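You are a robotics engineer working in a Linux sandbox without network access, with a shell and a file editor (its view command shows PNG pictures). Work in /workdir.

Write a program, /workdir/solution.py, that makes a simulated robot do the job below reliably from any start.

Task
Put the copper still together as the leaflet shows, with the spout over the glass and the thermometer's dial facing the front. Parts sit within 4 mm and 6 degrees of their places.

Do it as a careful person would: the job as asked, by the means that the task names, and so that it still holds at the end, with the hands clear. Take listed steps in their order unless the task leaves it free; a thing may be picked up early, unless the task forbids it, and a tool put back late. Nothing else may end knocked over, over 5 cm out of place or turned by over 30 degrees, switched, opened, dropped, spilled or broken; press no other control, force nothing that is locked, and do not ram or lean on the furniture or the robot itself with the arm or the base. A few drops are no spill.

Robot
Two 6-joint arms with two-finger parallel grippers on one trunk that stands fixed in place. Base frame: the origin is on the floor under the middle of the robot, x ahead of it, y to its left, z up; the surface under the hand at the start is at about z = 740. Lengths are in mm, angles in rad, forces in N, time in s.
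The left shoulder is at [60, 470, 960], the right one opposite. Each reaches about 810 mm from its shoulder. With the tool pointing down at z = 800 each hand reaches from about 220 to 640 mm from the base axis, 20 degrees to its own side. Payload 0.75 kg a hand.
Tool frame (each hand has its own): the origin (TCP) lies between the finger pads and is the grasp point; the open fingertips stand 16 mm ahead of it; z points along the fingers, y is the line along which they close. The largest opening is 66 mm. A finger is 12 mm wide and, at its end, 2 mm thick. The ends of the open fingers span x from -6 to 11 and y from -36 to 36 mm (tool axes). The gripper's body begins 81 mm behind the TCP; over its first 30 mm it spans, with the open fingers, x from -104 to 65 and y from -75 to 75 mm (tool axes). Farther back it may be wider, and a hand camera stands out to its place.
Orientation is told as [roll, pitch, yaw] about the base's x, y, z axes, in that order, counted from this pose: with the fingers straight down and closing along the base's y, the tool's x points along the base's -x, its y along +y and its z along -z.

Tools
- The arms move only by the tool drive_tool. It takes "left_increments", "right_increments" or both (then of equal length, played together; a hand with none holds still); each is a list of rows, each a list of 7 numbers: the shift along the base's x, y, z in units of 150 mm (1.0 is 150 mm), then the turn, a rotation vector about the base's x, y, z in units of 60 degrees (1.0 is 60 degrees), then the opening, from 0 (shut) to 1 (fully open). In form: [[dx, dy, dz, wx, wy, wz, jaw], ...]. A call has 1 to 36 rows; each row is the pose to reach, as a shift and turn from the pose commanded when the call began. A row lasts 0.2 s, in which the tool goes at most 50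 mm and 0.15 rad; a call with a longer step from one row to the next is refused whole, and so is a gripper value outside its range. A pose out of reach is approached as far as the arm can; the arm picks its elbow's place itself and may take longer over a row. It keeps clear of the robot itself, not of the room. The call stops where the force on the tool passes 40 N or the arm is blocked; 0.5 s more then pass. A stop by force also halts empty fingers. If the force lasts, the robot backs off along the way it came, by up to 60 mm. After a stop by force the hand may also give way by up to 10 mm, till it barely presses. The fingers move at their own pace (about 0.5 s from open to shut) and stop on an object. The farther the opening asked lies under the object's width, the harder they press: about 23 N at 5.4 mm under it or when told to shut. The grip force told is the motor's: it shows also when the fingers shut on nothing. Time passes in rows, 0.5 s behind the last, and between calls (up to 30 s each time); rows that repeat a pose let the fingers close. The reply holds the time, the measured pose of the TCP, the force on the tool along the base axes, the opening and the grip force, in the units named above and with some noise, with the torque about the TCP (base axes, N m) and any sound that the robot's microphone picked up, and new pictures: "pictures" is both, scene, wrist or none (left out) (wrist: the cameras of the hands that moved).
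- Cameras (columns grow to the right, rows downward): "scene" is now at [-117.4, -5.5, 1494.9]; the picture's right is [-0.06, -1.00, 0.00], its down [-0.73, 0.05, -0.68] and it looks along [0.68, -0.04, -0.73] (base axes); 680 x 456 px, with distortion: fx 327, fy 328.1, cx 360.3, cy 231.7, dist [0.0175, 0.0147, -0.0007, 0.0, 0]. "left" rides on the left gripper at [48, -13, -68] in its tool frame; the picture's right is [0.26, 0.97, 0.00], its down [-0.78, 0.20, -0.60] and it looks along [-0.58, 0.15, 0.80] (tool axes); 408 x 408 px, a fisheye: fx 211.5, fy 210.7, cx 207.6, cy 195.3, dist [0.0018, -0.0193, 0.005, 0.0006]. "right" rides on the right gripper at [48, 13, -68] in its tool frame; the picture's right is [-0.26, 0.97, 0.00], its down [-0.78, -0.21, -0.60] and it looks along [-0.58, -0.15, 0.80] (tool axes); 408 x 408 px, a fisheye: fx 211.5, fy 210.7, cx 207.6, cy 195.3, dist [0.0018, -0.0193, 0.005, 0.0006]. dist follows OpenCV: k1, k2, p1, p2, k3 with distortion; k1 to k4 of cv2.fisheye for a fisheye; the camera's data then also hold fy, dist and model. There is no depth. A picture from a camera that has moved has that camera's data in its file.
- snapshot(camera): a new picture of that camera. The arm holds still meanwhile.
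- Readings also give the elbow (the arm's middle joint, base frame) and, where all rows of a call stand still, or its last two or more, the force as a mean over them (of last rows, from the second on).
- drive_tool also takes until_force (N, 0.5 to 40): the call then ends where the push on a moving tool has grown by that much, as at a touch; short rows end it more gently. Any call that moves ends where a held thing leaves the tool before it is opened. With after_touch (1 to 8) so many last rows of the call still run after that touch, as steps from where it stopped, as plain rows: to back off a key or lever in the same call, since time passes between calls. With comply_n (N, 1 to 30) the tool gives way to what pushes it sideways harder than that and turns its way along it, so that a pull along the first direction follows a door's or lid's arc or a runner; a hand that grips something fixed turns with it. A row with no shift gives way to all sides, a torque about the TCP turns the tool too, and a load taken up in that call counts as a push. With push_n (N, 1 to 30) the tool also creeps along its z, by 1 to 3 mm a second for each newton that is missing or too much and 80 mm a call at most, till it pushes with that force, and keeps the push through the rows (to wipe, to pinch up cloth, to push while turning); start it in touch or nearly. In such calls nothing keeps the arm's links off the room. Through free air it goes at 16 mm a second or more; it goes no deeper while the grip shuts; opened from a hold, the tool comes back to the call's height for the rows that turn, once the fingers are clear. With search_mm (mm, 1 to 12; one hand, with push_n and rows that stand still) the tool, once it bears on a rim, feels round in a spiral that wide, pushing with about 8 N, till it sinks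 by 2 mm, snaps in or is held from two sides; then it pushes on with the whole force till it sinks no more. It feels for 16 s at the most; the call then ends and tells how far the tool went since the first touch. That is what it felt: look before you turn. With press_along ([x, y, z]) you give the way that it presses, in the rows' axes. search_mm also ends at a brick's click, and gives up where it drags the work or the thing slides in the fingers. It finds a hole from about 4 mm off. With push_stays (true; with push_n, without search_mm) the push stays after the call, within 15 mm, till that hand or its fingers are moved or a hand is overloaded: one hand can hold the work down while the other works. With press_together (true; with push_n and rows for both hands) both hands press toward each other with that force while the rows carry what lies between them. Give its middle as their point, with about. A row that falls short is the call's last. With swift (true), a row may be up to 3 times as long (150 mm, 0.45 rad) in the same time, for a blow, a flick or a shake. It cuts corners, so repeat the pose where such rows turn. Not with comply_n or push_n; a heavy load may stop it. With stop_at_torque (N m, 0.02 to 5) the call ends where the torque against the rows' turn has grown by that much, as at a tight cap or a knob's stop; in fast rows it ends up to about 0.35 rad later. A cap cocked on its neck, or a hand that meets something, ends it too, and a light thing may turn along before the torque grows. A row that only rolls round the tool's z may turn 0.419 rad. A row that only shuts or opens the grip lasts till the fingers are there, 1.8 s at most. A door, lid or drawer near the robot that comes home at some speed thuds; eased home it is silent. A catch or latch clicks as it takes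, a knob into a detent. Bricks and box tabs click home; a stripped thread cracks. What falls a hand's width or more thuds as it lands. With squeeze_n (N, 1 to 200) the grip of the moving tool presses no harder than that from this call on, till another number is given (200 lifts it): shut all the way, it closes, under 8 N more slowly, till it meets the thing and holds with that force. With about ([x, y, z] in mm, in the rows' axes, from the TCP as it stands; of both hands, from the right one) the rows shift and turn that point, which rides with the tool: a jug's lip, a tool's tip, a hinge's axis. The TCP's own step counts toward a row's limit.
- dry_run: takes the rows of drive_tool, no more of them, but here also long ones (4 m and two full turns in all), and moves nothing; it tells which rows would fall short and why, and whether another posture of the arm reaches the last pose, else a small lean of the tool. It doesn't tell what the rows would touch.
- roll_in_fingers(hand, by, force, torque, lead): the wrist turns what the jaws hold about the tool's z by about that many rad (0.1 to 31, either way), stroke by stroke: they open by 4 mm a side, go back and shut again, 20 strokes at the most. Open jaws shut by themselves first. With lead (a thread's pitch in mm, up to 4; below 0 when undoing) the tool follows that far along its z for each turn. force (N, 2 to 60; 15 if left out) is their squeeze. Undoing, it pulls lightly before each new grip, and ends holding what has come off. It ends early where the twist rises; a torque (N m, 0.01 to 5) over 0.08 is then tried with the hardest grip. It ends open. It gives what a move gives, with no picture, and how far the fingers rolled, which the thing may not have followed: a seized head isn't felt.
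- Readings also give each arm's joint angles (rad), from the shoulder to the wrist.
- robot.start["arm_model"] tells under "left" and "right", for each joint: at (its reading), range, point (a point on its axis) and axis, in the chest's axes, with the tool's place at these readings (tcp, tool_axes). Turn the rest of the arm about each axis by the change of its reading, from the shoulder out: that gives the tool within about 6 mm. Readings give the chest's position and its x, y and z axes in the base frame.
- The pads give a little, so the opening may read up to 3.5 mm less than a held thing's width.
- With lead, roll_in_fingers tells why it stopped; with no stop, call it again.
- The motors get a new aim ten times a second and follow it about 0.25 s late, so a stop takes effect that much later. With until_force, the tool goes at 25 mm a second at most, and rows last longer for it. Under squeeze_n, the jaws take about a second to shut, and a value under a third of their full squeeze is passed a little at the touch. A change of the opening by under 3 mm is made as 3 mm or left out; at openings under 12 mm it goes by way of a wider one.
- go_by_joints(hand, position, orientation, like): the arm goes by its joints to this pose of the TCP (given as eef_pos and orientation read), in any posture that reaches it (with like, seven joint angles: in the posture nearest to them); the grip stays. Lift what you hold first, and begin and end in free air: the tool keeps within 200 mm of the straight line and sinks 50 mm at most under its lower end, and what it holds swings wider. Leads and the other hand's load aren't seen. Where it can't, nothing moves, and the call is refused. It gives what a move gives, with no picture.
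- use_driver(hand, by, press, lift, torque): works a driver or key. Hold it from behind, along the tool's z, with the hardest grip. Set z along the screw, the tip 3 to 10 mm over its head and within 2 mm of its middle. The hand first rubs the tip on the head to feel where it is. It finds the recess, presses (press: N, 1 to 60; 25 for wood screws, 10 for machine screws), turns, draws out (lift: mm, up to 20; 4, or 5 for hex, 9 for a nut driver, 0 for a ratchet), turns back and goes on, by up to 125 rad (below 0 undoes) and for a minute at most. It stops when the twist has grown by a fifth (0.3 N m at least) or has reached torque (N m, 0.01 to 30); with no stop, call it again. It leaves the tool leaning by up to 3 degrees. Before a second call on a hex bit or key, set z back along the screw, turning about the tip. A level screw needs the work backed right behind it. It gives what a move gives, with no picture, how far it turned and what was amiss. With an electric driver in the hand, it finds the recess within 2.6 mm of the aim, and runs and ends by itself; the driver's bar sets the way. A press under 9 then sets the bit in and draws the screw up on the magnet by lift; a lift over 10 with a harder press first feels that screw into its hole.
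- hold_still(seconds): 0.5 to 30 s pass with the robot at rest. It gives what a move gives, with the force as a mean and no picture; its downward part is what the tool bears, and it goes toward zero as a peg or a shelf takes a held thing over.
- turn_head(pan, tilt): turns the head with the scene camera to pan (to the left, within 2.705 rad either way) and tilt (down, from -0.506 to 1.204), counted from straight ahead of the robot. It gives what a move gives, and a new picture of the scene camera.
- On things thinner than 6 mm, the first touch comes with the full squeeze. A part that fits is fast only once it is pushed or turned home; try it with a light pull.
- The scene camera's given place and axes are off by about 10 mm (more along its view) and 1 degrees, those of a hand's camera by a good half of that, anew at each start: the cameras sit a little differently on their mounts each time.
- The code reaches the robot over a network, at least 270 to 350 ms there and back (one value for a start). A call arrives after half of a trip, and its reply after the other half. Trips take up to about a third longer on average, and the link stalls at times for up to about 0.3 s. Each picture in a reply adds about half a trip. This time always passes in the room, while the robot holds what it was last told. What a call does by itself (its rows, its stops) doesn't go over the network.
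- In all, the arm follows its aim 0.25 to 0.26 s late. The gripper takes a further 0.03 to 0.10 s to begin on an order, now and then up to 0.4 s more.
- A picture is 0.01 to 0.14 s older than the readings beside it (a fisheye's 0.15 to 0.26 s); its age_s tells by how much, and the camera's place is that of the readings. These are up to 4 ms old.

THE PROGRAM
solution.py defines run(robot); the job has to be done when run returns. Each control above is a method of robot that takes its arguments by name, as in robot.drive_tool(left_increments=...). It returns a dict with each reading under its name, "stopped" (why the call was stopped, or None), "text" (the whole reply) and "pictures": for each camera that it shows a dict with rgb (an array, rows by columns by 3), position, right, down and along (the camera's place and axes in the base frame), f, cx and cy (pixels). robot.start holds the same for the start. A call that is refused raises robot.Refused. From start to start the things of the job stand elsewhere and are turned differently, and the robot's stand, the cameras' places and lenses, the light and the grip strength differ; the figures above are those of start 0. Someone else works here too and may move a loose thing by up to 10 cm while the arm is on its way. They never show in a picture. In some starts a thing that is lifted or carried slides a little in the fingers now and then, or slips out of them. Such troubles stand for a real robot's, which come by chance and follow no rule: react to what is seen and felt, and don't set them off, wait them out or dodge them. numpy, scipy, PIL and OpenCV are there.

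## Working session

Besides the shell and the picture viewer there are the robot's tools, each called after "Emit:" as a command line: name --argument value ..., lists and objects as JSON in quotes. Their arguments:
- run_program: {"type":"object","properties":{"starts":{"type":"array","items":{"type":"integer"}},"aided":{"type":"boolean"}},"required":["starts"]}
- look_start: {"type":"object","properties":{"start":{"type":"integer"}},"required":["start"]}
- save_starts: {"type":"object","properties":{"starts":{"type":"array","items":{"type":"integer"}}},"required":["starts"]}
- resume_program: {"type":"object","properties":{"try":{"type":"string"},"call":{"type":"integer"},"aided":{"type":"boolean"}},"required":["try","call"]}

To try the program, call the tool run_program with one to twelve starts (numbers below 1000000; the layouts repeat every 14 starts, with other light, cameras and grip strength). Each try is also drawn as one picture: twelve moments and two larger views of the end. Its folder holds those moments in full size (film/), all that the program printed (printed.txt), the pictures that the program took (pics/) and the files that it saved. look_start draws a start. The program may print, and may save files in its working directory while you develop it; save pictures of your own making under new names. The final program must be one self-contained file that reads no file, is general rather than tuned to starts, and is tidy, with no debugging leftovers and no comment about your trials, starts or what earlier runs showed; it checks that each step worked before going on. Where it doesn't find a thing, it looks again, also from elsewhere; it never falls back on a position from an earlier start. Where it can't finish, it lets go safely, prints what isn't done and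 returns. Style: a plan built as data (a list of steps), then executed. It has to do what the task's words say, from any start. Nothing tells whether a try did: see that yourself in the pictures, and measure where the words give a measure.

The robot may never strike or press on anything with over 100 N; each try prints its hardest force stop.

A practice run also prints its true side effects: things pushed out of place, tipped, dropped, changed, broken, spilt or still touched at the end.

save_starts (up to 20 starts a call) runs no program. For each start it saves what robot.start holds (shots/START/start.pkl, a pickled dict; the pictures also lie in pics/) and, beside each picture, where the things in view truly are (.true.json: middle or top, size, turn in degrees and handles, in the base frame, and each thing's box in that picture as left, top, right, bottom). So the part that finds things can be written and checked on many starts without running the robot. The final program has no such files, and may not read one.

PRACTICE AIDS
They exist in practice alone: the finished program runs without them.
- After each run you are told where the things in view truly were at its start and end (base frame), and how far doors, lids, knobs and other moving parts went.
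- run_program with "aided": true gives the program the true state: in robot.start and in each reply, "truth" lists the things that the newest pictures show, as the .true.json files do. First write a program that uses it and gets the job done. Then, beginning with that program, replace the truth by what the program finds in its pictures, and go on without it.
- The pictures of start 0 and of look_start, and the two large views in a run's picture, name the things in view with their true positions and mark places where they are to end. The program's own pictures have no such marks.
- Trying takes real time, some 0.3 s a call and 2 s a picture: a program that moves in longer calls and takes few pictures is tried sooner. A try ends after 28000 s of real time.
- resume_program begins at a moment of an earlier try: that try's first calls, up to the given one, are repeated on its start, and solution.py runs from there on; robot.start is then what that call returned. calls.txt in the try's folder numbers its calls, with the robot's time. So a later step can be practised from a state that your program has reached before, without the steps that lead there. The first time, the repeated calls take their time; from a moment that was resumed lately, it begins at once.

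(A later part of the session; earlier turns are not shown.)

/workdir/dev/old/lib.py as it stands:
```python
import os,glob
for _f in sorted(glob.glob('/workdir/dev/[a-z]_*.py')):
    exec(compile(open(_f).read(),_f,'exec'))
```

```bash
cd /workdir; cat dev/k_run.py; cat dev/i_plan.py
```

```text
# ---------------------------------------------------------------- the job

MOST_ATTEMPTS, MOST_REPEATS = 24, 6  # of one step, and of one hitch in it
MOST_OFF, MOST_ASKEW = 3.5, 5 * DEG


class Survey:
    text = "find the base and the parts"

    @staticmethod
    def done(worker):
        return worker.world.table is not None

    @staticmethod
    def attempt(worker):
        worker.survey()


class Seat:
    """One step of the leaflet: a part, its place on the base, the turns of it that are as good,
    and the part that covers it later."""

    def __init__(self, name, at, entry, turns=1, mates=(), loose=False, under=None):
        self.name, self.text, self.under = name, f"put the {name} in its place", under
        self.needed = [name, "base", *(other for _, other, _ in mates)]
        station = Station("base", pose(at), entry, mates, loose)
        self.goals = [station.turned(k * 2 * np.pi / turns) for k in range(turns)]

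    def done(self, worker):
        world = worker.world
        if any(world.trust.get(name) != SURE for name in self.needed) or world.frames.parent[self.name] in HANDS:
            return False
        place, goal = world.frames.between(self.name, "base"), self.goals[0]
        sideways, high = goal.miss(world, world.place(self.name))
        tilt, turn = np.arccos(min(place[2, 2], 1)), wrap(heading(place), 2 * np.pi / len(self.goals)) * (len(self.goals) < ROUND)
        dev_check(self.name, f"{sideways:.1f} {high:.1f} mm tilt {tilt / DEG:.1f} turn {turn / DEG:.1f}")  # DEV
        patience = max(worker.seatings[self.name] - (9 if goal.loose else 1), 0)
        if goal.loose:
            apart = np.hypot(*(world.frames.between(self.name, "pipe") - WELL)[:2, 3])
            dev_check("lean", f"apart {apart:.2f}")  # DEV
            neat = apart < 1.7 + 0.3 * patience and max(tilt, abs(turn)) < (3.1 + 0.5 * patience) * DEG
            return neat and max(sideways, abs(high)) < MOST_OFF
        neat = gap(place, goal.local)[0] < MOST_OFF + 0.4 * patience and abs(turn) < (3 + 0.7 * patience) * DEG
        fits = max(sideways, abs(high)) < MOST_OFF and max(tilt, abs(turn)) < MOST_ASKEW
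        return fits and (neat or self.topmost(world) is not self) or world.roofed(self.name)

    def topmost(self, world):
        """The step whose part has to come off before this one's can be moved; this step if none."""
        above = next((step for step in PLAN if isinstance(step, Seat) and step.name == self.under), None)
        if above and above.name in world.trust and above.goals[0].miss(world, world.place(above.name))[0] < 25:
            return above.topmost(world)
        return self

    def attempt(self, worker):
        world = worker.world
        if world.frames.parent.get(self.name) == "base" and self.name not in worker.confirmed:
            world.doubt(self.name)
        if self.name not in map(world.held, HANDS) or any(world.trust.get(name) != SURE for name in self.needed):
            worker.put_away()
            worker.account(*self.needed)
            if next_step(worker) is not self:
                return
        top, goal = self.topmost(world), self.goals[0]
        if top is not self:
            worker.bring(top.name, table_stations(world, top.name))
        elif goal.loose and world.frames.parent[self.name] not in HANDS and max(goal.miss(world, world.place(self.name))) < MOST_OFF + 2:
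            worker.turn_in_place(self.name, goal)
        else:
            turned = [goal.turned(a, REGRIP_COST + abs(a)) for a in np.arange(-150, 181, 30) * DEG if goal.loose and a]
            worker.bring(self.name, self.goals + turned, lambda: table_stations(world, self.name))


class Inspect:
    text = "check the whole still"

    @staticmethod
    def done(worker):
        return worker.inspected

    @staticmethod
    def attempt(worker):
        world, tried = worker.world, []
        for point, distance in (((-85, 0, 90), 170), ((90, 0, 70), 170), ((-40, 0, 240), 130)):
            hand = worker.view(carry(world.place("base"), point), distance, tried, np.outer((1, -1), world.place("base")[:3, 1]))
            if hand:
                world.look(hand)
        worker.inspected = True


PLAN = [
    Survey,
    Seat("burner", (-85, 0, 16.3), 4, ROUND, under="trivet"),
    Seat("trivet", (-85, 0, 8.2), 8, 3, under="pot"),
    Seat("pot", (-85, 0, 58), 8, 2, [((0, 0, 0), "trivet", (0, 0, 50))], under="head"),
    Seat("head", (-85, 0, 134), 12, ROUND, [((0, 0, 11.6), "pot", (0, 0, 87.6))], under="pipe"),
    Seat("glass", (131.3, 0, 16.3), 4, ROUND, under="bucket"),
    Seat("bucket", (55.1, 0, 72.6), 6, under="pipe"),
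    Seat("pipe", (-15, 0, 164), 12, 1, [((-PIN_X, 0, 48.2), "head", (0, 0, 77.9)), ((PIN_X, 0, 12.2), "bucket", (0, 0, 103.6))],
         under="thermometer"),
    Seat("thermometer", (-55, 0, 280), 13, 1, [((0, 0, -20.8), "pipe", (-40, 0, 95.4))], loose=True),
    Inspect,
]


def next_step(worker):
    return next((step for step in PLAN if not step.done(worker)), None)


def run(robot):
    worker = Worker(robot)
    worker = dev_resume(worker)  # DEV
    attempts, hitches = collections.Counter(), collections.Counter()
    while (step := next_step(worker)) and attempts[step] < MOST_ATTEMPTS and MOST_REPEATS not in hitches.values():
        attempts[step] += 1
        dev_checkpoint(worker, step)  # DEV
        try:
            step.attempt(worker)
        except (Hitch, robot.Refused) as hitch:
            note("HITCH", hitch)  # DEV
            worker.shun_poses()
            hitches[step, str(hitch)] += 1
            print(f"While trying to {step.text}: {hitch}")
    for action in (worker.put_away, lambda: worker.park(*HANDS)):
        try:
            action()
        except (Hitch, robot.Refused) as hitch:
            print(hitch)
    for step in PLAN:
        if not step.done(worker):
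            print("Not done:", step.text)


# ---------------------------------------------------------------- planning

APPROACH, HOVER = 35.0, 25.0  # free way behind a grip, and over a part's entry into its place
STANDOFF = 80.0  # how far behind its grip a hand takes a first look
PRESS = 3.0  # how far below its place a part is aimed
REST = 1.0  # the same for a loose part that is about to be let go
REGRIP_COST, TIGHT_COST, TIPPING_COST = 3.5, 6.0, 14.0
CLEARANCE, LOW_CARRY, SAFE_HEIGHT = 30.0, 35.0, 135.0  # on the way: from things; a load and an empty hand over the table


class Station:
    """A place for a part: a pose in the frame `parent`, shifted so that its mates meet.
    A mate is a point of the part, another part and the point on that one. `entry` is how deep the part sinks in.
    A part that stands `loose` in its hole is best set down in a narrow grip. One that is set down leaning `tips_to` another station."""

    def __init__(self, parent, local, entry=0.0, mates=(), loose=False, cost=0.0, tips_to=None):
        self.parent, self.local, self.entry, self.mates, self.loose, self.cost = parent, local, entry, mates, loose, cost
        self.outcome = tips_to or self
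        self.near = [other for other in (parent, *(other for _, other, _ in mates)) if other]

    def turned(self, angle, cost=0.0):
        return Station(self.parent, self.local @ pose(rot=rot_z(angle)), self.entry, self.mates, self.loose, cost)

    def drawback(self, width):
        return self.cost + REGRIP_COST * self.loose * (width > 20)

    def miss(self, world, place):
        """How far a part in this pose is off sideways and upward, where it is off most."""
        points = [point for point, _, _ in self.mates] + [(0, 0, 0)] * (self.loose or not self.mates)
        apart = carry(place, points) - carry(self.place(world), points)
        return np.linalg.norm(apart[:, :2], axis=1).max(), apart[:, 2].max()

    def place(self, world):
        place = world.place(self.parent) @ self.local
        if not self.mates:
            return place
        own = np.array([point for point, _, _ in self.mates], float)
        theirs = np.array([carry(world.place(other), point) for _, other, point in self.mates])
        if len(own) == 2:
            place = pose(place[:3, 3], turn_onto(place[:3, :3] @ (own[1] - own[0]), theirs[1] - theirs[0]) @ place[:3, :3])
        return shifted(place, np.mean(theirs - carry(place, own), 0))


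def room_at(points, pad, obstacles):
    """The least free room round each set of points."""
    room = np.minimum((2 * (points[..., 2] - TABLE_Z) - pad).min(-1), FAR)
    low, high = points.min(-2) - np.max(pad), points.max(-2) + np.max(pad)
    for shape, place in obstacles:
        corners = carry(place, shape.faces.reshape(-1, 3))
        near = np.all((low < corners.max(0) + FAR) & (high > corners.min(0) - FAR), -1)
        if near.any():
            room[near] = np.minimum(room[near], (shape.distance(carry(inverse(place), points[near])) - pad).min(-1))
    return room


def arm_room(hand, joints, clouds, pad, obstacles):
    return np.minimum(room_at(clouds, pad, obstacles), room_at(limbs_at(hand, joints), LIMB_RADIUS, obstacles))


def pose_costs(world, hand, grippers, openings, obstacles, moves=(), margin=2.5):
    """How awkward each gripper pose is; the arm also has to reach the poses that `moves` make of them."""
    tilt = np.arccos(np.clip(-grippers[:, 2, 2], -1, 1))
    costs, least = np.full(len(grippers), np.inf), margin - 2
    some = np.flatnonzero(tilt < (85 - 2 * margin) * DEG)
    joints = np.array([world.joints_for(hand, poses) for poses in (grippers[some], *(move(grippers[some]) for move in moves))])
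    costs[some] = (tilt[some] / (50 * DEG)) ** 2 + strain(joints, least / 100).max(0)
    costs[some] += TIGHT_COST * np.isinf(strain(joints, margin / 100)).max(0)
    costs[some[np.ptp(joints, axis=0).max(-1) > 1]] = np.inf
    for place in world.shunned[hand]:
        far, turn = np.linalg.norm(stray(place, grippers).reshape(-1, 2, 3), axis=2).T
        costs += 2.5 * (far < 70) * np.maximum(1 - turn / (40 * DEG), 0)
    for opening in np.unique(openings):
        chosen = np.isfinite(costs[some]) & (openings[some] == opening)
        points, pad = gripper_points(opening)
        room = arm_room(hand, joints[0, chosen], carry_all(grippers[some[chosen]], points), pad, obstacles)
        costs[some[chosen]] += np.where(room > least, 2 * np.maximum(1 - room / 16, 0) ** 2 + TIGHT_COST * (room < margin), np.inf)
    return costs


def backed(grippers, by=APPROACH):
    return grippers @ pose((0, 0, -by))


def cheapest(costs, most=40):
    """The indices of the lowest finite costs, in order."""
    return [np.unravel_index(k, costs.shape) for k in np.argsort(costs, None)[:most] if np.isfinite(costs.flat[k])]


class Moves:
    """The cheapest way to bring a part to one of its goals, setting it down for a new grip where that helps."""

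    def __init__(self, world, name, goals=(), stopovers=list):
        self.world, self.name, self.goals, self.stopovers = world, name, list(goals), stopovers
        self.obstacles = world.obstacles(name)
        self.grips, self.widths, self.drawbacks, self.blind = KIT[name].grips

    def costs(self, hand, grippers, openings, entry, margin=2.5):
        return pose_costs(self.world, hand, grippers, openings, self.obstacles,
                          (backed, lambda poses: shifted(poses, (0, 0, entry + HOVER))), margin)

    def grip_costs(self, place, slack, entry):
        return np.array([self.costs(hand, place @ self.grips, opening_for(self.widths, slack), entry) for hand in HANDS])

    def station_costs(self, stations):
        costs = [self.grip_costs(station.place(self.world), LEAVING, station.entry) + 3 * self.blind * (station.entry > 0)
                 + station.drawback(self.widths) for station in stations]
        return np.reshape(costs, (-1, len(HANDS), len(self.grips)))

    def direct(self):
        """What it costs to end the move, for each hand and grip."""
        return self.station_costs(self.goals).min(0, initial=np.inf)

    def detours(self):
        """The stopovers, the cost of going on from each, and the cost of each hand and grip when they may be used."""
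        stations, onward = self.stopovers(), self.direct
        costs, outcomes = self.station_costs(stations), [stations.index(station.outcome) for station in stations]
        for _ in range(4):
            values = (costs + onward + self.drawbacks).min((1, 2))[outcomes] + REGRIP_COST
            onward = np.minimum(onward, (costs + values[:, None, None]).min(0, initial=np.inf))
        return stations, values, onward

    def start_costs(self):
        """The turns that the closing fingers may give the part, and for each what it costs to take it by each hand and grip."""
        place = self.world.place(self.name)
        swivels = KIT[self.name].swivels if self.world.frames.parent[self.name] is None and abs(place[2, 1]) < 0.7 else [0.0]
        return swivels, np.array([self.grip_costs(swivelled(place, a), TAKING, 12.0) + 25 * a * a + self.drawbacks for a in swivels])

    def first_grip(self):
        """The hand, its grip, the part's width there and how far the fingers turn the part; None if there is no way."""
        swivels, start = self.start_costs()
        totals = start + self.direct
        if totals.min() > start.min() + REGRIP_COST:
            totals = start + self.detours[2]
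        for swivel, hand, index in cheapest(totals):
            gripper = swivelled(self.world.place(self.name), swivels[swivel]) @ self.grips[index]
            if has_way(self.world, HANDS[hand], backed(gripper, STANDOFF)):
                note(f"  plan {self.name}: {HANDS[hand]} cost {totals[swivel, hand, index]:.1f} of {totals.min():.1f} (direct {(start + self.direct).min():.1f}) width {self.widths[index]} swivel {swivels[swivel] / DEG:.0f} tilt {np.arccos(-gripper[2, 2]) / DEG:.0f}")  # DEV
                return HANDS[hand], self.grips[index], self.widths[index], swivels[swivel]
        return None

    def blocker(self):
        """A part on the table whose removal would give room for a grip."""
        world = self.world
        for other in sorted(world.parts(), key=lambda other: np.linalg.norm(world.centre(other) - world.centre(self.name))):
            if other != self.name and KIT[other].pinches and world.frames.parent[other] is None:
                trial = Moves(world, self.name, self.goals, self.stopovers)
                trial.obstacles = [thing for thing in self.obstacles if thing[0] is not KIT[other].shape]
                if np.isfinite(trial.start_costs()[1]).sum() > np.isfinite(self.start_costs()[1]).sum() and trial.first_grip():
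                    return other
        return None

    def push(self):
        """For a part that can't be gripped and won't roll away: a hand, its pose with the fingertips behind the part,
        and the way to push the part out into the open; None if there is none."""
        world, part, place = self.world, KIT[self.name], self.world.place(self.name)
        points, (spots, cramp), onward = carry(place, part.cloud), free_spots(world, self.name), self.detours[2] + self.drawbacks
        rolls = self.name not in ("pipe", "trivet") and abs(place[2, 1 if self.name == "thermometer" else 2]) < 0.95
        if rolls or world.frames.parent[self.name] or world.perched(self.name) or np.isinf(onward).all():
            return None
        middle, bottom = points.mean(0) * (1, 1, 0), max(points[:, 2].min(), TABLE_Z) + 3.5
        pushers = backed(VIEWS, FINGERTIP)
        pushers[:, 2, 3] -= carry_all(pushers, gripper_points(PUSHING)[0])[..., 2].min(1)
        ways = np.array([around(a, far) for a in np.arange(0, 360, 20) * DEG for far in (35, 70)])
        outline = np.maximum(carry(place, part.coarse), (-np.inf, -np.inf, bottom + 2))
        rooms = np.array([room_at(outline + share * ways[:, None], 0, self.obstacles) for share in np.linspace(0, 1, 6)])

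        def awkwardness(way):
            remote = np.min(np.linalg.norm((spots - middle - way)[:, :2], axis=1) + 3 * cramp)
            return remote + 20 * min((self.grip_costs(shifted(place, way), TAKING, 12.0) + onward).min(), onward.min() + 20)

        def costs(hand, grippers, obstacles):
            return pose_costs(world, hand, grippers, np.full(len(grippers), PUSHING), obstacles, [backed])

        for way in sorted(ways[rooms.min(0) > np.minimum(rooms[0], 5) - 1], key=awkwardness):
            ahead = unit(way)
            lane = points[(np.abs((points - middle) @ np.cross(UP, ahead)) < PUSHING / 2) & (points[:, 2] > bottom)]
            for height, behind in itertools.product((bottom, max(lane[:, 2].max() - 9, bottom)) if len(lane) else (), (15, 24)):
                rear = np.min((lane[lane[:, 2] >= height] - middle) @ ahead)
                grippers = shifted(pushers, middle + (rear - behind) * ahead + height * UP)
                stroke = way + (behind - 7) * ahead
                totals = np.array([costs(hand, grippers, world.obstacles()) + costs(hand, shifted(grippers, stroke / 2), self.obstacles)
                                   + costs(hand, shifted(grippers, stroke), self.obstacles) for hand in HANDS])
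                for hand, index in cheapest(totals + 2 * np.abs(grippers[:, :3, 1] @ ahead), 3):
                    if has_way(world, HANDS[hand], backed(grippers[index], STANDOFF)):
                        note(f"  plan push {self.name}: {HANDS[hand]} way {way} awkward {awkwardness(way):.0f} cost {totals[hand, index] / 3:.1f} tilt {np.arccos(-grippers[index][2, 2]) / DEG:.0f} height {height - TABLE_Z:.0f} behind {behind}")  # DEV
                        return HANDS[hand], inverse(place) @ grippers[index], stroke
        return None

    def twist(self, goal):
        """The grip that turns the part best toward the goal without lifting it, and the stations that it passes."""
        place = self.world.place(self.name)
        turn = wrap(heading(place) - heading(goal.place(self.world)))
        turns = np.linspace(turn, 0, int(abs(turn) / (14 * DEG)) + 2)
        stations = [goal.turned(angle) for angle in turns]
        roomy, tight = (np.maximum.accumulate([self.grip_costs(station.place(self.world), TAKING, entry) for station in stations])
                        for entry in (10, -HOVER))
        costs = np.minimum(roomy, tight + TIGHT_COST)
        totals = (costs + self.drawbacks + 3 * self.blind + goal.drawback(self.widths) + (REGRIP_COST * (turns != 0) + 8 * np.abs(turns))[:, None, None])[1:]
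        last, hand, index = np.unravel_index(np.argmin(totals), totals.shape)
        note(f"  plan twist {self.name}: {HANDS[hand]} cost {totals.min():.1f} width {self.widths[index]} from {turn / DEG:.0f} to {turns[last + 1] / DEG:.0f}")  # DEV
        return ((HANDS[hand], self.grips[index], self.widths[index], 0.0), stations[:last + 2]) if np.isfinite(totals.min()) else None

    def destination(self, hand, takings=0):
        """Where to take the part, now that the hand holds it; None if this grip fits nowhere.
        The more often the part has been taken, the less is hoped of yet another grip."""
        grip, opening = self.world.frames.between(hand, self.name), opening_for([self.world.arms[hand].width], LEAVING)

        def costs(stations):
            return np.array([self.costs(hand, (station.place(self.world) @ grip)[None], opening, station.entry, 1.5)[0]
                             + station.drawback(self.world.arms[hand].width) for station in stations])

        stations, totals = self.goals, costs(self.goals)
        if totals.min(initial=np.inf) > REGRIP_COST + 1.5:
            extra, values, _ = self.detours
            stations, totals = stations + extra, np.r_[totals, costs(extra) + np.minimum(values, 50) + REGRIP_COST * max(takings - 2, 0)]
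        for station in (stations[index] for index, in cheapest(totals)):
            if has_way(self.world, hand, shifted(station.place(self.world), (station.entry + HOVER) * UP) @ grip):
                return station
        return None


def free_spots(world, name):
    """Points on the table with room for the part, and how cramped a hand is over each."""
    part, obstacles = KIT[name], world.obstacles(name)
    spots = np.array([(x, y, TABLE_Z) for x in range(280, 601, 20) for y in range(-440, 441, 20)])
    reach, ring = np.linalg.norm(part.cloud - part.shape.centre, axis=1).max() + 10, np.arange(16) * np.pi / 8
    disc = np.array([around(a, share * reach, z) for a in ring for share in (0.3, 0.65, 1) for z in (20, 50)])
    spots = spots[room_at(spots[:, None] + disc, 0, obstacles) > 15]
    cone = np.array([around(a, radius, z) for a in ring for radius, z in ((50, 40), (60, 110), (120, 110), (140, 200))])
    return spots, FAR - room_at(spots[:, None] + cone, 0, obstacles)


def table_stations(world, name, shun=None):
    """Free places on the table for both hands and for each, far from the part `shun`, with the part turned every way."""
    part, chosen, stations = KIT[name], [], []
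    spots, cramp = free_spots(world, name)
    left, right = (np.maximum(np.linalg.norm(spots - SHOULDER[hand], axis=1), 470) for hand in HANDS)
    for far in (left, right, *[np.maximum(left, right)] * 5, left, right):
        fit = [spot for spot in spots[np.argsort(far + (3 if len(chosen) % 2 else 1.5) * cramp)]
               if all(np.linalg.norm(spot - other) > 85 for other in chosen)
               and (shun is None or np.linalg.norm(spot - world.centre(shun)) > 260)]
        chosen += fit[:1]
    rests, down = {"pipe": part.rests[1:], "thermometer": part.rests[1:3]}.get(name, part.rests), -world.place(name)[2, :3]
    if name not in PERCHES and world.frames.parent[name] is None and all(abs(rest[2, 2] + down[2]) > 0.2 for rest in rests):
        rests = [*rests, part.resting(down)]

    def put(rest, spot, turn):
        place = pose(rot=rot_z(turn)) @ rest
        return shifted(place, (*(spot - carry(place, part.shape.centre))[:2], 0))

    for spot, rest in itertools.product(chosen, rests):
        for turn in part.turns(rest, 30):
            stations.append(Station(None, put(rest, spot, turn), cost=2.0 * (rest[2, 2] < 0.9)))
            if name == "pipe" and not world.perched(name):
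                on_pins = part.resting((-0.23, -0.42 * rest[2, 1], -0.88))
                stations.append(Station(None, put(on_pins, spot, turn), cost=TIPPING_COST, tips_to=stations[-1]))
    if name == "pipe" and world.trust.get("holder") == SURE:
        stations.append(Station("holder", PERCHES[name], 12))
    return stations


def drawn_in(world, hand, grippers, stretch=590.0):
    """Joint angles for these poses, each drawn in till the wrist is within `stretch` of the shoulder."""
    before, behind, _ = world.calibration(hand)
    tools = inverse(before) @ grippers @ inverse(behind)
    wrist = tools[..., :3, 3] - WRIST_TO_TCP * tools[..., :3, 2] - SHOULDER[hand]
    excess = np.linalg.norm(wrist[..., :2], axis=-1) - np.sqrt(np.maximum(stretch ** 2 - wrist[..., 2] ** 2, 0))
    grippers = grippers.copy()
    grippers[..., :2, 3] -= unit(wrist[..., :2]) * np.maximum(excess, 0)[..., None]
    return world.joints_for(hand, grippers)


def nearest_joints(world, hand, gripper):
    return np.clip(drawn_in(world, hand, gripper), JOINT_LOW, JOINT_HIGH)


def has_way(world, hand, gripper):
    return route(world, hand, nearest_joints(world, hand, gripper)) is not None


def within_reach(world, hand, gripper, slack=3.0):
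    joints = np.clip(world.joints_for(hand, gripper), JOINT_LOW - 0.04, JOINT_HIGH + 0.04)
    return np.all(np.less(gap(world.grippers_at(hand, joints), gripper), (slack, slack * DEG)))


def route(world, hand, goal):
    """A joint path to the goal that passes over everything, with a load level and as low as it can; None if there is none."""
    arm, held = world.arms[hand], world.held(hand)
    points, pad = gripper_points(float(round(arm.width)))
    if held:
        load = carry(world.frames.between(held, hand), KIT[held].coarse)
        points, pad = np.r_[points, load], np.r_[pad, np.full(len(load), 2.0)]

    def rooms(joints):
        return arm_room(hand, joints, carry_all(world.grippers_at(hand, joints), points), pad, world.obstacles(held))

    legs = int(np.abs(goal - arm.joints) @ (4, 3, 3, 1.3, 1.3, 1.5 if held else 0.6)) + 1
    line = np.linspace(arm.joints, goal, 3 * legs + 1)
    grippers = world.grippers_at(hand, line)
    for gripper, up in zip(grippers if held else (), np.linspace(*grippers[[0, -1], 2, :3], len(line))):
        gripper[:3, :3] = turn_onto(gripper[:3, :3] @ up, UP) @ gripper[:3, :3]
    clouds, level = carry_all(grippers, points), grippers[:, 2, 3]
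    along = np.r_[0, np.cumsum(np.linalg.norm(np.diff(clouds[..., :2], axis=0), axis=2).max(1))]
    away = np.array([along, along[-1] - along])
    wanted = np.minimum((rooms(line[[0, -1]])[:, None] + 0.25 * away).min(0), CLEARANCE) - 1

    def at_heights(heights):
        places = np.repeat(grippers[:, None], heights.shape[1], 1)
        places[..., 2, 3] = heights
        joints = line[:, None] + wrap(drawn_in(world, hand, places) - line[:, None])
        return np.clip(joints, JOINT_LOW, JOINT_HIGH), np.isinf(strain(joints))

    floor = level + TABLE_Z + (LOW_CARRY if held else SAFE_HEIGHT) - clouds[..., 2].min(1)
    floor = np.minimum(floor, (level[[0, -1], None] + away).min(0))
    floor = floor if held else np.maximum(floor, level)
    floor[[0, -1]] = level[[0, -1]]
    heights = floor[:, None] + np.arange(0, 380, 20)
    joints, beyond = at_heights(heights)
    room = rooms(joints.reshape(-1, 6)).reshape(heights.shape)
    tight = (room < wanted[:, None]) | (beyond & (heights < level[:, None]))
    need = np.max(np.where(tight, heights + 20, floor[:, None]), 1)
    if np.any(room[:, -1] < 4) or np.any(room[-1, heights[-1] < need[-2:].max()] < min(3, wanted[-1])):
        return None
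    rises = np.r_[0, [need[k:k + 4].max() for k in range(0, 3 * legs, 3)], 0]
    return [*at_heights(np.repeat(np.maximum(rises[:-1], rises[1:]), 3)[:len(line), None])[0][::3, 0], goal]


VIEWS = np.array([place for place, *_ in bar_pinches((0, 0, 0), UP, 0, FINGERTIP) if place[2, 2] < -0.5])


def viewpoints(world, point, distance, floor, tried=(), facing=()):
    """Hands and their poses, that high over the table, for a look at the point from a new side or from one of those `facing`."""
    options = []
    for hand, more in itertools.product(HANDS, (0, 40, 90, 160)):
        grippers = shifted(backed(VIEWS, distance + more), point)
        costs = pose_costs(world, hand, grippers, np.full(len(VIEWS), MAX_OPENING), world.obstacles(), margin=12) + more / 80
        costs[grippers[:, 2, 3] < TABLE_Z + floor] = np.inf
        sights = unit(carry_all(grippers, LENS_AT[None])[:, 0] - point)
        for eye in tried:
            costs += 3 * np.exp((sights @ unit(eye - point) - 1) / 0.12)
        if len(facing):
            costs += 8 * np.maximum(0.65 - (sights @ np.transpose(facing)).max(1), 0)
        costs += 0.15 * np.abs(world.joints_for(hand, grippers) - world.arms[hand].joints).sum(1)
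        options += [(costs[k], hand, grippers[k]) for k in np.argsort(costs)[:12:4] if np.isfinite(costs[k])]
    return [option[1:] for option in sorted(options, key=lambda option: option[0])]
```

```bash
cd /workdir; cat dev/e_arm.py; cat dev/lib.py
```

```text
# ---------------------------------------------------------------- arms

SHOULDER = {"left": np.array([60.0, 470.0, 960.0]), "right": np.array([60.0, -470.0, 960.0])}
JOINTS = (((0, 0, 0), 2), ((0, 0, 0), 1), ((60, 0, 300), 1), ((0, 0, 300), 2), ((0, 0, 0), 1), ((0, 0, 0), 2))
UPPER_ARM, CRANK, FOREARM, WRIST_TO_TCP = np.hypot(60, 300), np.arctan2(60, 300), 300.0, 199.7
LIMB_RADIUS = 48.0
JOINT_LOW = np.array([-2.2, -0.9, 0.42, -1.95, 0.19, -3.0])
JOINT_HIGH = np.array([2.2, 1.215, 2.7, 1.95, 2.15, 3.0])
JOINT_PLAY = np.array([3.1, 21.4, 8.3, 3.2, 5.6, 3.5]) * 1e-3  # how far friction keeps a joint behind its aim
JOINT_SAG = np.array([0, 16, 17, 35, 21, 0]) * 1e-6  # how far weight bends it for each mm of the hand's lever
JOINT_NOISE = np.array([1.0, 2.2, 3.5, 1.8, 2.5, 2.0]) * 1e-3  # scatter of where it comes to rest
JOINT_STEP = np.array([0.6, 2, 1, 1, 1, 1]) * 1e-3  # smaller moves don't count as a change of direction
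TOUCH = 9.0  # an upward force that friction alone doesn't give
FINGERS_DOWN = np.diag([-1.0, 1.0, -1.0])


def link(k, angles):
    offset, axis = JOINTS[k]
    t, (a, b) = np.zeros((*np.shape(angles), 4, 4)) + pose(offset), (2, 0) if axis == 1 else (0, 1)
    t[..., a, a] = t[..., b, b] = np.cos(angles)
    t[..., b, a], t[..., a, b] = np.sin(angles), -np.sin(angles)
    return t


def tool_at(hand, joints):
    t = pose(SHOULDER[hand])
    for k in range(6):
        t = t @ link(k, joints[..., k])
    return t @ pose((0, 0, WRIST_TO_TCP))


def limbs_at(hand, joints):
    """Points along the middle of the arm, from halfway up to the elbow out to the wrist."""
    upper = pose(SHOULDER[hand]) @ link(0, joints[:, 0]) @ link(1, joints[:, 1])
    return np.concatenate([carry_all(upper, np.linspace((30, 0, 150), JOINTS[2][0], 4)),
                           carry_all(upper @ link(2, joints[:, 2]), np.linspace((0, 0, 40), JOINTS[3][0], 7))], 1)


def joints_for(hand, tools):
    """Joint angles for one or many tool poses; the elbow is straight where a pose is out of reach."""
    x, y, z = np.moveaxis(tools[..., :3, 3] - WRIST_TO_TCP * tools[..., :3, 2] - SHOULDER[hand], -1, 0)
    cos = np.clip((x * x + y * y + z * z - UPPER_ARM ** 2 - FOREARM ** 2) / (2 * UPPER_ARM * FOREARM), -1, 1)
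    bend, waist = np.arccos(cos), np.arctan2(y, x)
    lean = np.arctan2(np.hypot(x, y), z) - np.arctan2(FOREARM * np.sin(bend), UPPER_ARM + FOREARM * cos)
    c, s, cp, sp = np.cos(waist), np.sin(waist), np.cos(lean + bend), np.sin(lean + bend)
    forearm = np.stack([c * cp, s * cp, -sp, -s, c, 0 * c, c * sp, s * sp, cp], -1).reshape(*c.shape, 3, 3)
    m = forearm @ tools[..., :3, :3]
    return np.stack([waist, lean - CRANK, bend + CRANK, np.arctan2(m[..., 1, 2], m[..., 0, 2]),
                     np.arccos(np.clip(m[..., 2, 2], -1, 1)), np.arctan2(m[..., 2, 1], -m[..., 2, 0])], -1)


def strain(joints, margin=0.0):
    """Grows as joints come near their ends, and is infinite within the margin of them."""
    room = np.minimum(joints - JOINT_LOW, JOINT_HIGH - joints)
    cost = np.sum(np.maximum(1 - room / (0.3, 0.12, 0.4, 0.6, 0.35, 0.3), 0) ** 2, -1)
    return np.where(room.min(-1) > margin, cost, np.inf)


def stray(a, b):
    """How one or many poses `b` differ from `a`: the shift in the base's axes and the turn in the tool's."""
    return np.concatenate([b[..., :3, 3] - a[:3, 3], rot_log(a[:3, :3].T @ b[..., :3, :3])], -1)


def jacobian(hand, joints):
    return stray(tool_at(hand, joints), tool_at(hand, joints + 1e-4 * np.eye(6))).T / 1e-4


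class Arm:
    """Drives one arm along joint paths, making up for the lag that friction and weight give each joint."""

    def __init__(self, robot, hand):
        self.robot, self.hand, self.opening = robot, hand, MAX_OPENING
        self.read(robot.start)
        self.play, self.sides = JOINT_PLAY.copy(), np.zeros(6)
        self.aim = tool_at(hand, self.aim_for(self.joints))
        self.doubt = np.diag(np.r_[np.zeros(6), 0.12 * JOINT_PLAY] ** 2)  # covariance of the aim and of each joint's play
        self.doubt[:6, :6] = variance(4, 1)

    def read(self, reply):
        roll, pitch, yaw = reply[f"{self.hand}_orientation"]
        self.tool = pose(reply[f"{self.hand}_eef_pos"], rot_z(yaw) @ rot_y(pitch) @ rot_x(roll) @ FINGERS_DOWN)
        self.joints, self.width = joints_for(self.hand, self.tool), reply[f"{self.hand}_width"]
        self.overstretched = reply[f"{self.hand}_joint angles"][3] < CRANK
        self.propped = reply[f"{self.hand}_contact_force"][2] > TOUCH
        self.reply = reply  # DEV

    def aim_for(self, joints):
        """What the joints have to be told so as to come to rest at these angles."""
        levers = -jacobian(self.hand, joints)[2]
        lag = self.sides * self.play - JOINT_SAG * levers
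        lag[1] += 16e-6 * self.sides[1] * (levers[1] - 500) - 0.0147 * np.sin(joints[1] + CRANK) - 0.0076
        return joints + lag

    def forget_aim(self):
        self.aim = self.tool
        self.doubt[:6, :6] += variance(12, 2)

    def follow(self, path, speed=30.0, free=True, **options):
        """Goes through the joint angles of `path` at `speed` mm a row; tells whether nothing stopped it."""
        if self.overstretched:
            self.bend_elbow()
        start, aims, paces = self.joints, [joints_for(self.hand, self.aim)], []
        for last, joints in zip([start, *path], path):
            self.sides = np.where(np.abs(joints - last) > JOINT_STEP, np.sign(joints - last), self.sides)
            aims += [self.aim_for(last), self.aim_for(joints)]
            paces += [40.0, speed]
        rows = [row for a, b, pace in zip(aims, aims[1:], paces) for row in self.rows_between(a, b, pace)]
        done = self.drive([*rows, tool_at(self.hand, aims[-1])], **options)
        dev_follow(self, start, path, aims, None, done, free)  # DEV
        if done and free and not self.propped:
            self.learn(self.joints - start, path[-1] - last)
        return done

    def rows_between(self, a, b, pace):
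        marks = tool_at(self.hand, np.linspace(a, b, 7))
        far, turn = 6 * np.max([gap(*pair) for pair in zip(marks, marks[1:])], 0)
        count = np.ceil(max(far / pace, max(turn, np.abs(b - a).max()) / min(pace / 200, 0.13)) - 0.03)
        return tool_at(self.hand, np.linspace(a, b, int(count) + 1)[1:])

    def drive(self, rows, **options):
        while rows:
            turns = [gap(self.aim, row)[1] for row in rows[:36]]
            count = next((k for k, turn in enumerate(turns) if turn > 2.8), len(turns))
            steps = [[*map(float, (row[:3, 3] - self.aim[:3, 3]) / 150),
                      *map(float, rot_log(row[:3, :3] @ self.aim[:3, :3].T) / (60 * DEG)),
                      float(self.opening / MAX_OPENING)] for row in rows[:count]]
            reply = self.robot.drive_tool(**{f"{self.hand}_increments": steps}, **options)
            self.read(reply)
            self.aim, rows = rows[count - 1], rows[count:]
            if reply["stopped"] or "out of reach" in reply["text"]:
                note("STOP", self.hand, reply["stopped"], [t for t in reply["text"].split("\n") if "reach" in t])  # DEV
                self.forget_aim()
                return False
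        return True

    def learn(self, way, last_leg):
        """Corrects the tracked aim and each joint's play from where the joints came to rest."""
        far = np.abs(way).max()
        sliding = np.where(far > 0.3, np.abs(last_leg) > 0.02, way * self.sides > 0.003)
        noise = np.where(sliding, JOINT_NOISE * (1 + min(far, 0.5)), self.play)
        lever = jacobian(self.hand, self.joints)
        rows = np.c_[np.eye(6), -lever * self.sides * sliding]
        self.doubt[:6, :6] += variance(0.2 + min(far, 1), 0.03 + 0.1 * min(far, 1))
        gain = self.doubt @ rows.T @ np.linalg.inv(rows @ self.doubt @ rows.T + lever * noise ** 2 @ lever.T + variance(0.5, 0.17))
        step = gain @ stray(self.aim, tool_at(self.hand, self.aim_for(self.joints)))
        self.doubt -= gain @ rows @ self.doubt
        self.aim = pose(self.aim[:3, 3] + step[:3], self.aim[:3, :3] @ rot_exp(step[3:6]))
        self.play = np.clip(self.play + step[6:], 0.4 * JOINT_PLAY, 1.6 * JOINT_PLAY)

    def bend_elbow(self):
        """Brings the elbow back when it has swung through straight."""
        roll, pitch, yaw = Rotation.from_matrix(self.tool[:3, :3] @ FINGERS_DOWN).as_euler("xyz")
        self.read(self.robot.go_by_joints(hand=self.hand, position=self.tool[:3, 3].tolist(), orientation=[roll, pitch, yaw],
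                                          like=np.insert(self.joints, 2, 0).tolist()))
        self.forget_aim()

    def set_jaws(self, opening, squeeze=FULL_SQUEEZE):
        self.opening = np.clip(opening, 0, MAX_OPENING)
        self.drive([self.aim] * 2, squeeze_n=squeeze)
        self.doubt[2, 2] += 1.5 ** 2
import os,glob,pickle,time
os.environ.setdefault('OPENBLAS_NUM_THREADS','1')
DEVS=dict(out=None,shots=[],truth={},verbose=False,clock=0,save=False,n=0,calls=0,raw=[],follows=[],checks={},resume=None)
def note(*a): print(*a,file=DEVS['out'],flush=True)
for _f in sorted(glob.glob('/workdir/dev/[a-z]_*.py')):
    exec(compile(open(_f).read(),_f,'exec'))
cv2.setNumThreads(1)
np.set_printoptions(precision=1,suppress=True,linewidth=200)
NAMES={'still base':'base','spirit burner':'burner','iron trivet':'trivet','copper pot':'pot','onion head':'head','tasting glass':'glass','cooling bucket':'bucket','swan neck pipe':'pipe','pipe holder':'holder','dial thermometer':'thermometer'}
CEN=dict(base=(0,0,39.5),burner=(0,0,18),trivet=(0,3.5,29),pot=(0,0,44),head=(0,0,39),glass=(0,0,24),bucket=(20.5,0,52),pipe=(0,0,47.5),holder=(0,0,30),thermometer=(0,0,-8.5))
def true_pose(t):
    n=NAMES[t['name']]; R=rot_z(t['yaw']*DEG)
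    if n=='thermometer' and t['tilt']>80: R=R@rot_x((90 if t['yaw'] in(-32,-52,-5) else -90)*DEG)
    elif n=='thermometer' and t['tilt']>40: R=R@rot_y((-1 if t['yaw']==-107 else 1)*t['tilt']*DEG)
    return n,pose(np.array(t['centre'])-R@CEN[n],R)
def take_truth(reply):
    for t in reply.get('truth') or []:
        if t['name'] in NAMES: DEVS['truth'][NAMES[t['name']]]=t
def err(name,place):
    t=DEVS['truth'].get(name)
    if t is None: return '-'
    T=true_pose(t)[1]; place=KIT[name].likest(place,T)
    return f"{carry(place,CEN[name])-t['centre']} yaw {wrap(heading(place)-heading(T))/DEG:.1f} tilt {np.arccos(np.clip(place[2,2],-1,1))/DEG:.1f}/{t['tilt']}"
import copy
def dev_shot(w,picture,reply):
    take_truth(reply); DEVS['n']+=1; picture.n=DEVS['n']; picture.marks=[]; picture.log=[]
    if DEVS['save']:
        d=dict(reply['pictures'][picture.eye.split()[0]]); d['rgb']=cv2.imencode('.png',d['rgb'])[1]
        st={k:v for k,v in w.__dict__.items() if k not in('robot','arms','picture','album')}
        pickle.dump(dict(pic=d,eye=picture.eye,state=st,truth=dict(DEVS['truth']),arms={h:(a.joints,a.width) for h,a in w.arms.items()}),open(f'w{picture.n:03d}.pkl','wb'))
def restore(f):
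    d=pickle.load(open(f,'rb')); w=World.__new__(World); w.__dict__.update(d['state'])
    class A: pass
    w.arms={}
    for h,(j,wd) in d['arms'].items(): a=A(); a.joints,a.width=j,wd; w.arms[h]=a
    d['pic']['rgb']=cv2.imdecode(d['pic']['rgb'],1); p=Picture(d['pic']); p.eye=d['eye']; p.marks=[]; p.log=[]; p.n=0; p.seen={}; p.missed=set(); w.picture=p; w.album=[]; DEVS['truth']=d['truth']; w.snapshot=lambda c:p
    return w,p
def dev_fit(w,picture,name,fit):
    e=fit.edges; px=picture.project(carry(inverse(w.place(picture.eye))@fit.place@inverse(fit.at),e.points))
    picture.marks.append((name,px,e.support(np.sum((px-e.pixels)*e.normal,1),1.)))
    picture.log.append(f'{name[:4]} {fit.support:.2f}/{fit.surprise:.1f}'+('' if name in HANDS or KIT[name].symmetry==ROUND or fit.shows_turn else '~')+(f'v{fit.turn_votes(KIT[name].axis):.0f}' if name in('pot','bucket','thermometer','pipe') else ''))
def dev_miss(w,picture,name,fit):
    if fit.count: picture.log.append(f'{name[:4].upper()}! {fit.support:.2f}/{fit.surprise:.1f}'); picture.marks.append((name,fit.edges.pixels,np.zeros(len(fit.edges))-1))
def dev_looked(w,picture,seen,focus):
    note(f'   #{picture.n} c{DEVS["calls"]} {picture.eye[0]}',' '.join(picture.log),*([focus[0],err(focus[0],w.place(focus[0]))] if focus and focus[0] in w.parts() else []))
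    if DEVS['save']: cv2.imwrite(f'v{picture.n:03d}.jpg',drawn(picture))
def dev_trial(name,score,place,fit):
    if DEVS['verbose']>1: note(f'        trial {name} {score:.2f} sup {fit.support:.2f} n {fit.count}',fit.place[:3,3],err(name,fit.place))
def dev_side(w,picture):
    t=DEVS['truth'].get('thermometer')
    return '' if t is None else 'true: '+('dial' if carry(inverse(true_pose(t)[1]),w.place(picture.eye)[:3,3])[1]<0 else 'back')
def dev_seat(name):
    t=DEVS['truth']
    if name not in t or 'base' not in t: return ''
    T=inverse(true_pose(t['base'])[1])@true_pose(t[name])[1]
    return f"true {T[:3,3]} yaw {heading(T)/DEG:.0f} tilt {t[name]['tilt']}"
def drawn(picture,scale=2):
    im=cv2.resize(picture.rgb[:,:,::-1].astype(np.uint8),None,fx=scale,fy=scale,interpolation=cv2.INTER_CUBIC)
    for name,px,s in picture.marks:
        for u,v in zip(px,s): cv2.circle(im,tuple((((u+.5)*scale-.5)*8).round().astype(int)),5,(0,255,0) if v>.3 else (255,0,255) if v>=0 else (0,0,255),-1,cv2.LINE_AA,3)
    return np.ascontiguousarray(im[::-1,::-1]) if picture.fisheye else im
def dev_follow(arm,start,path,aims,moved,done,free):
    w=DEVS.get('worker')
    DEVS['follows'].append(dict(hand=arm.hand,call=DEVS['calls'],start=start,path=np.array(path),aims=np.array(aims),moved=moved,sides=arm.sides.copy(),play=arm.play.copy(),end=arm.joints,done=done,free=free,held=w and w.world.held(arm.hand)))
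def dev_check(name,text):
    if DEVS['checks'].get(name) is None or DEVS.get('final'): note('  check',name,text,dev_seat(name))
    DEVS['checks'][name]=text
def dev_checkpoint(worker,step):
    DEVS['worker']=worker; DEVS['checks'].pop(getattr(step,'name',None),None)
    note(f'STEP c{DEVS["calls"]} t{DEVS["clock"]:.0f}',step.text,'unsure:',[n for n in KIT if worker.world.trust.get(n)!=SURE and n!='leaflet'])
    if DEVS['save']:
        objs=[worker,worker.world,*worker.world.arms.values()]; r=worker.robot; pic=worker.world.picture; worker.world.picture=None; worker.world.album=[]
        for o in objs: o.robot=None
        for a in worker.world.arms.values(): a.reply=None
        pickle.dump((worker,DEVS['n'],DEVS['calls'],DEVS['truth']),open(f'c{DEVS["calls"]:03d}.pkl','wb'))
        for o in objs: o.robot=r
        worker.world.picture=pic
        pickle.dump((DEVS['raw'],DEVS['follows']),open('raw.pkl','wb'))
def dev_resume(worker):
    if not DEVS['resume']: return worker
    r=worker.robot; worker,DEVS['n'],DEVS['calls'],DEVS['truth']=pickle.load(open(DEVS['resume'],'rb'))
    for o in [worker,worker.world,*worker.world.arms.values()]: o.robot=r
    for k,v in Worker(r).__dict__.items(): worker.__dict__.setdefault(k,v)
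    for k,v in World(r).__dict__.items(): worker.world.__dict__.setdefault(k,v)
    return worker
class Spy:
    def __init__(s,r):
        s.r=r; s.start=r.start; s.Refused=r.Refused
        if DEVS['resume']: s.start=pickle.load(open(os.path.dirname(DEVS['resume'])+'/start.pkl','rb'))
        pickle.dump(dict(s.start),open('start.pkl','wb'))
    def __getattr__(s,k):
        def f(**kw):
            if time.time()-DEVS['t0']>DEVS['cap'] or os.path.exists('/workdir/dev/ABORT'): raise RuntimeError('dev time cap')
            r=getattr(s.r,k)(**kw); DEVS['calls']+=1; take_truth(r); DEVS['clock']=r.get('clock',DEVS['clock'])
            DEVS['raw'].append((DEVS['calls'],k,kw,{a:b for a,b in r.items() if a not in('pictures','truth','text')}))
            snd=[l for l in r.get('text','').split('\n') if 'sound' in l.lower() or 'heard' in l.lower()]
            if snd: note('SOUND',DEVS['calls'],snd)
            return r
        return f
def dev_run(robot,job=None,resume=None):
    import traceback
    DEVS['t0']=time.time(); DEVS['cap']=3300; DEVS['out']=open('out.txt','w'); DEVS['save']=True; DEVS['resume']=resume and '/workdir/runs/'+resume; take_truth(robot.start); t=time.time()
    try:
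        (job or run)(Spy(robot))
        DEVS['final']=True
        if not job: [s.done(DEVS['worker']) for s in PLAN]
    except Exception: traceback.print_exc(file=DEVS['out']); print('CRASH')
    pickle.dump((DEVS['raw'],DEVS['follows']),open('raw.pkl','wb'))
    note('END clock',DEVS['clock'],'real',round(time.time()-t),'cpu',round(time.process_time()))
```

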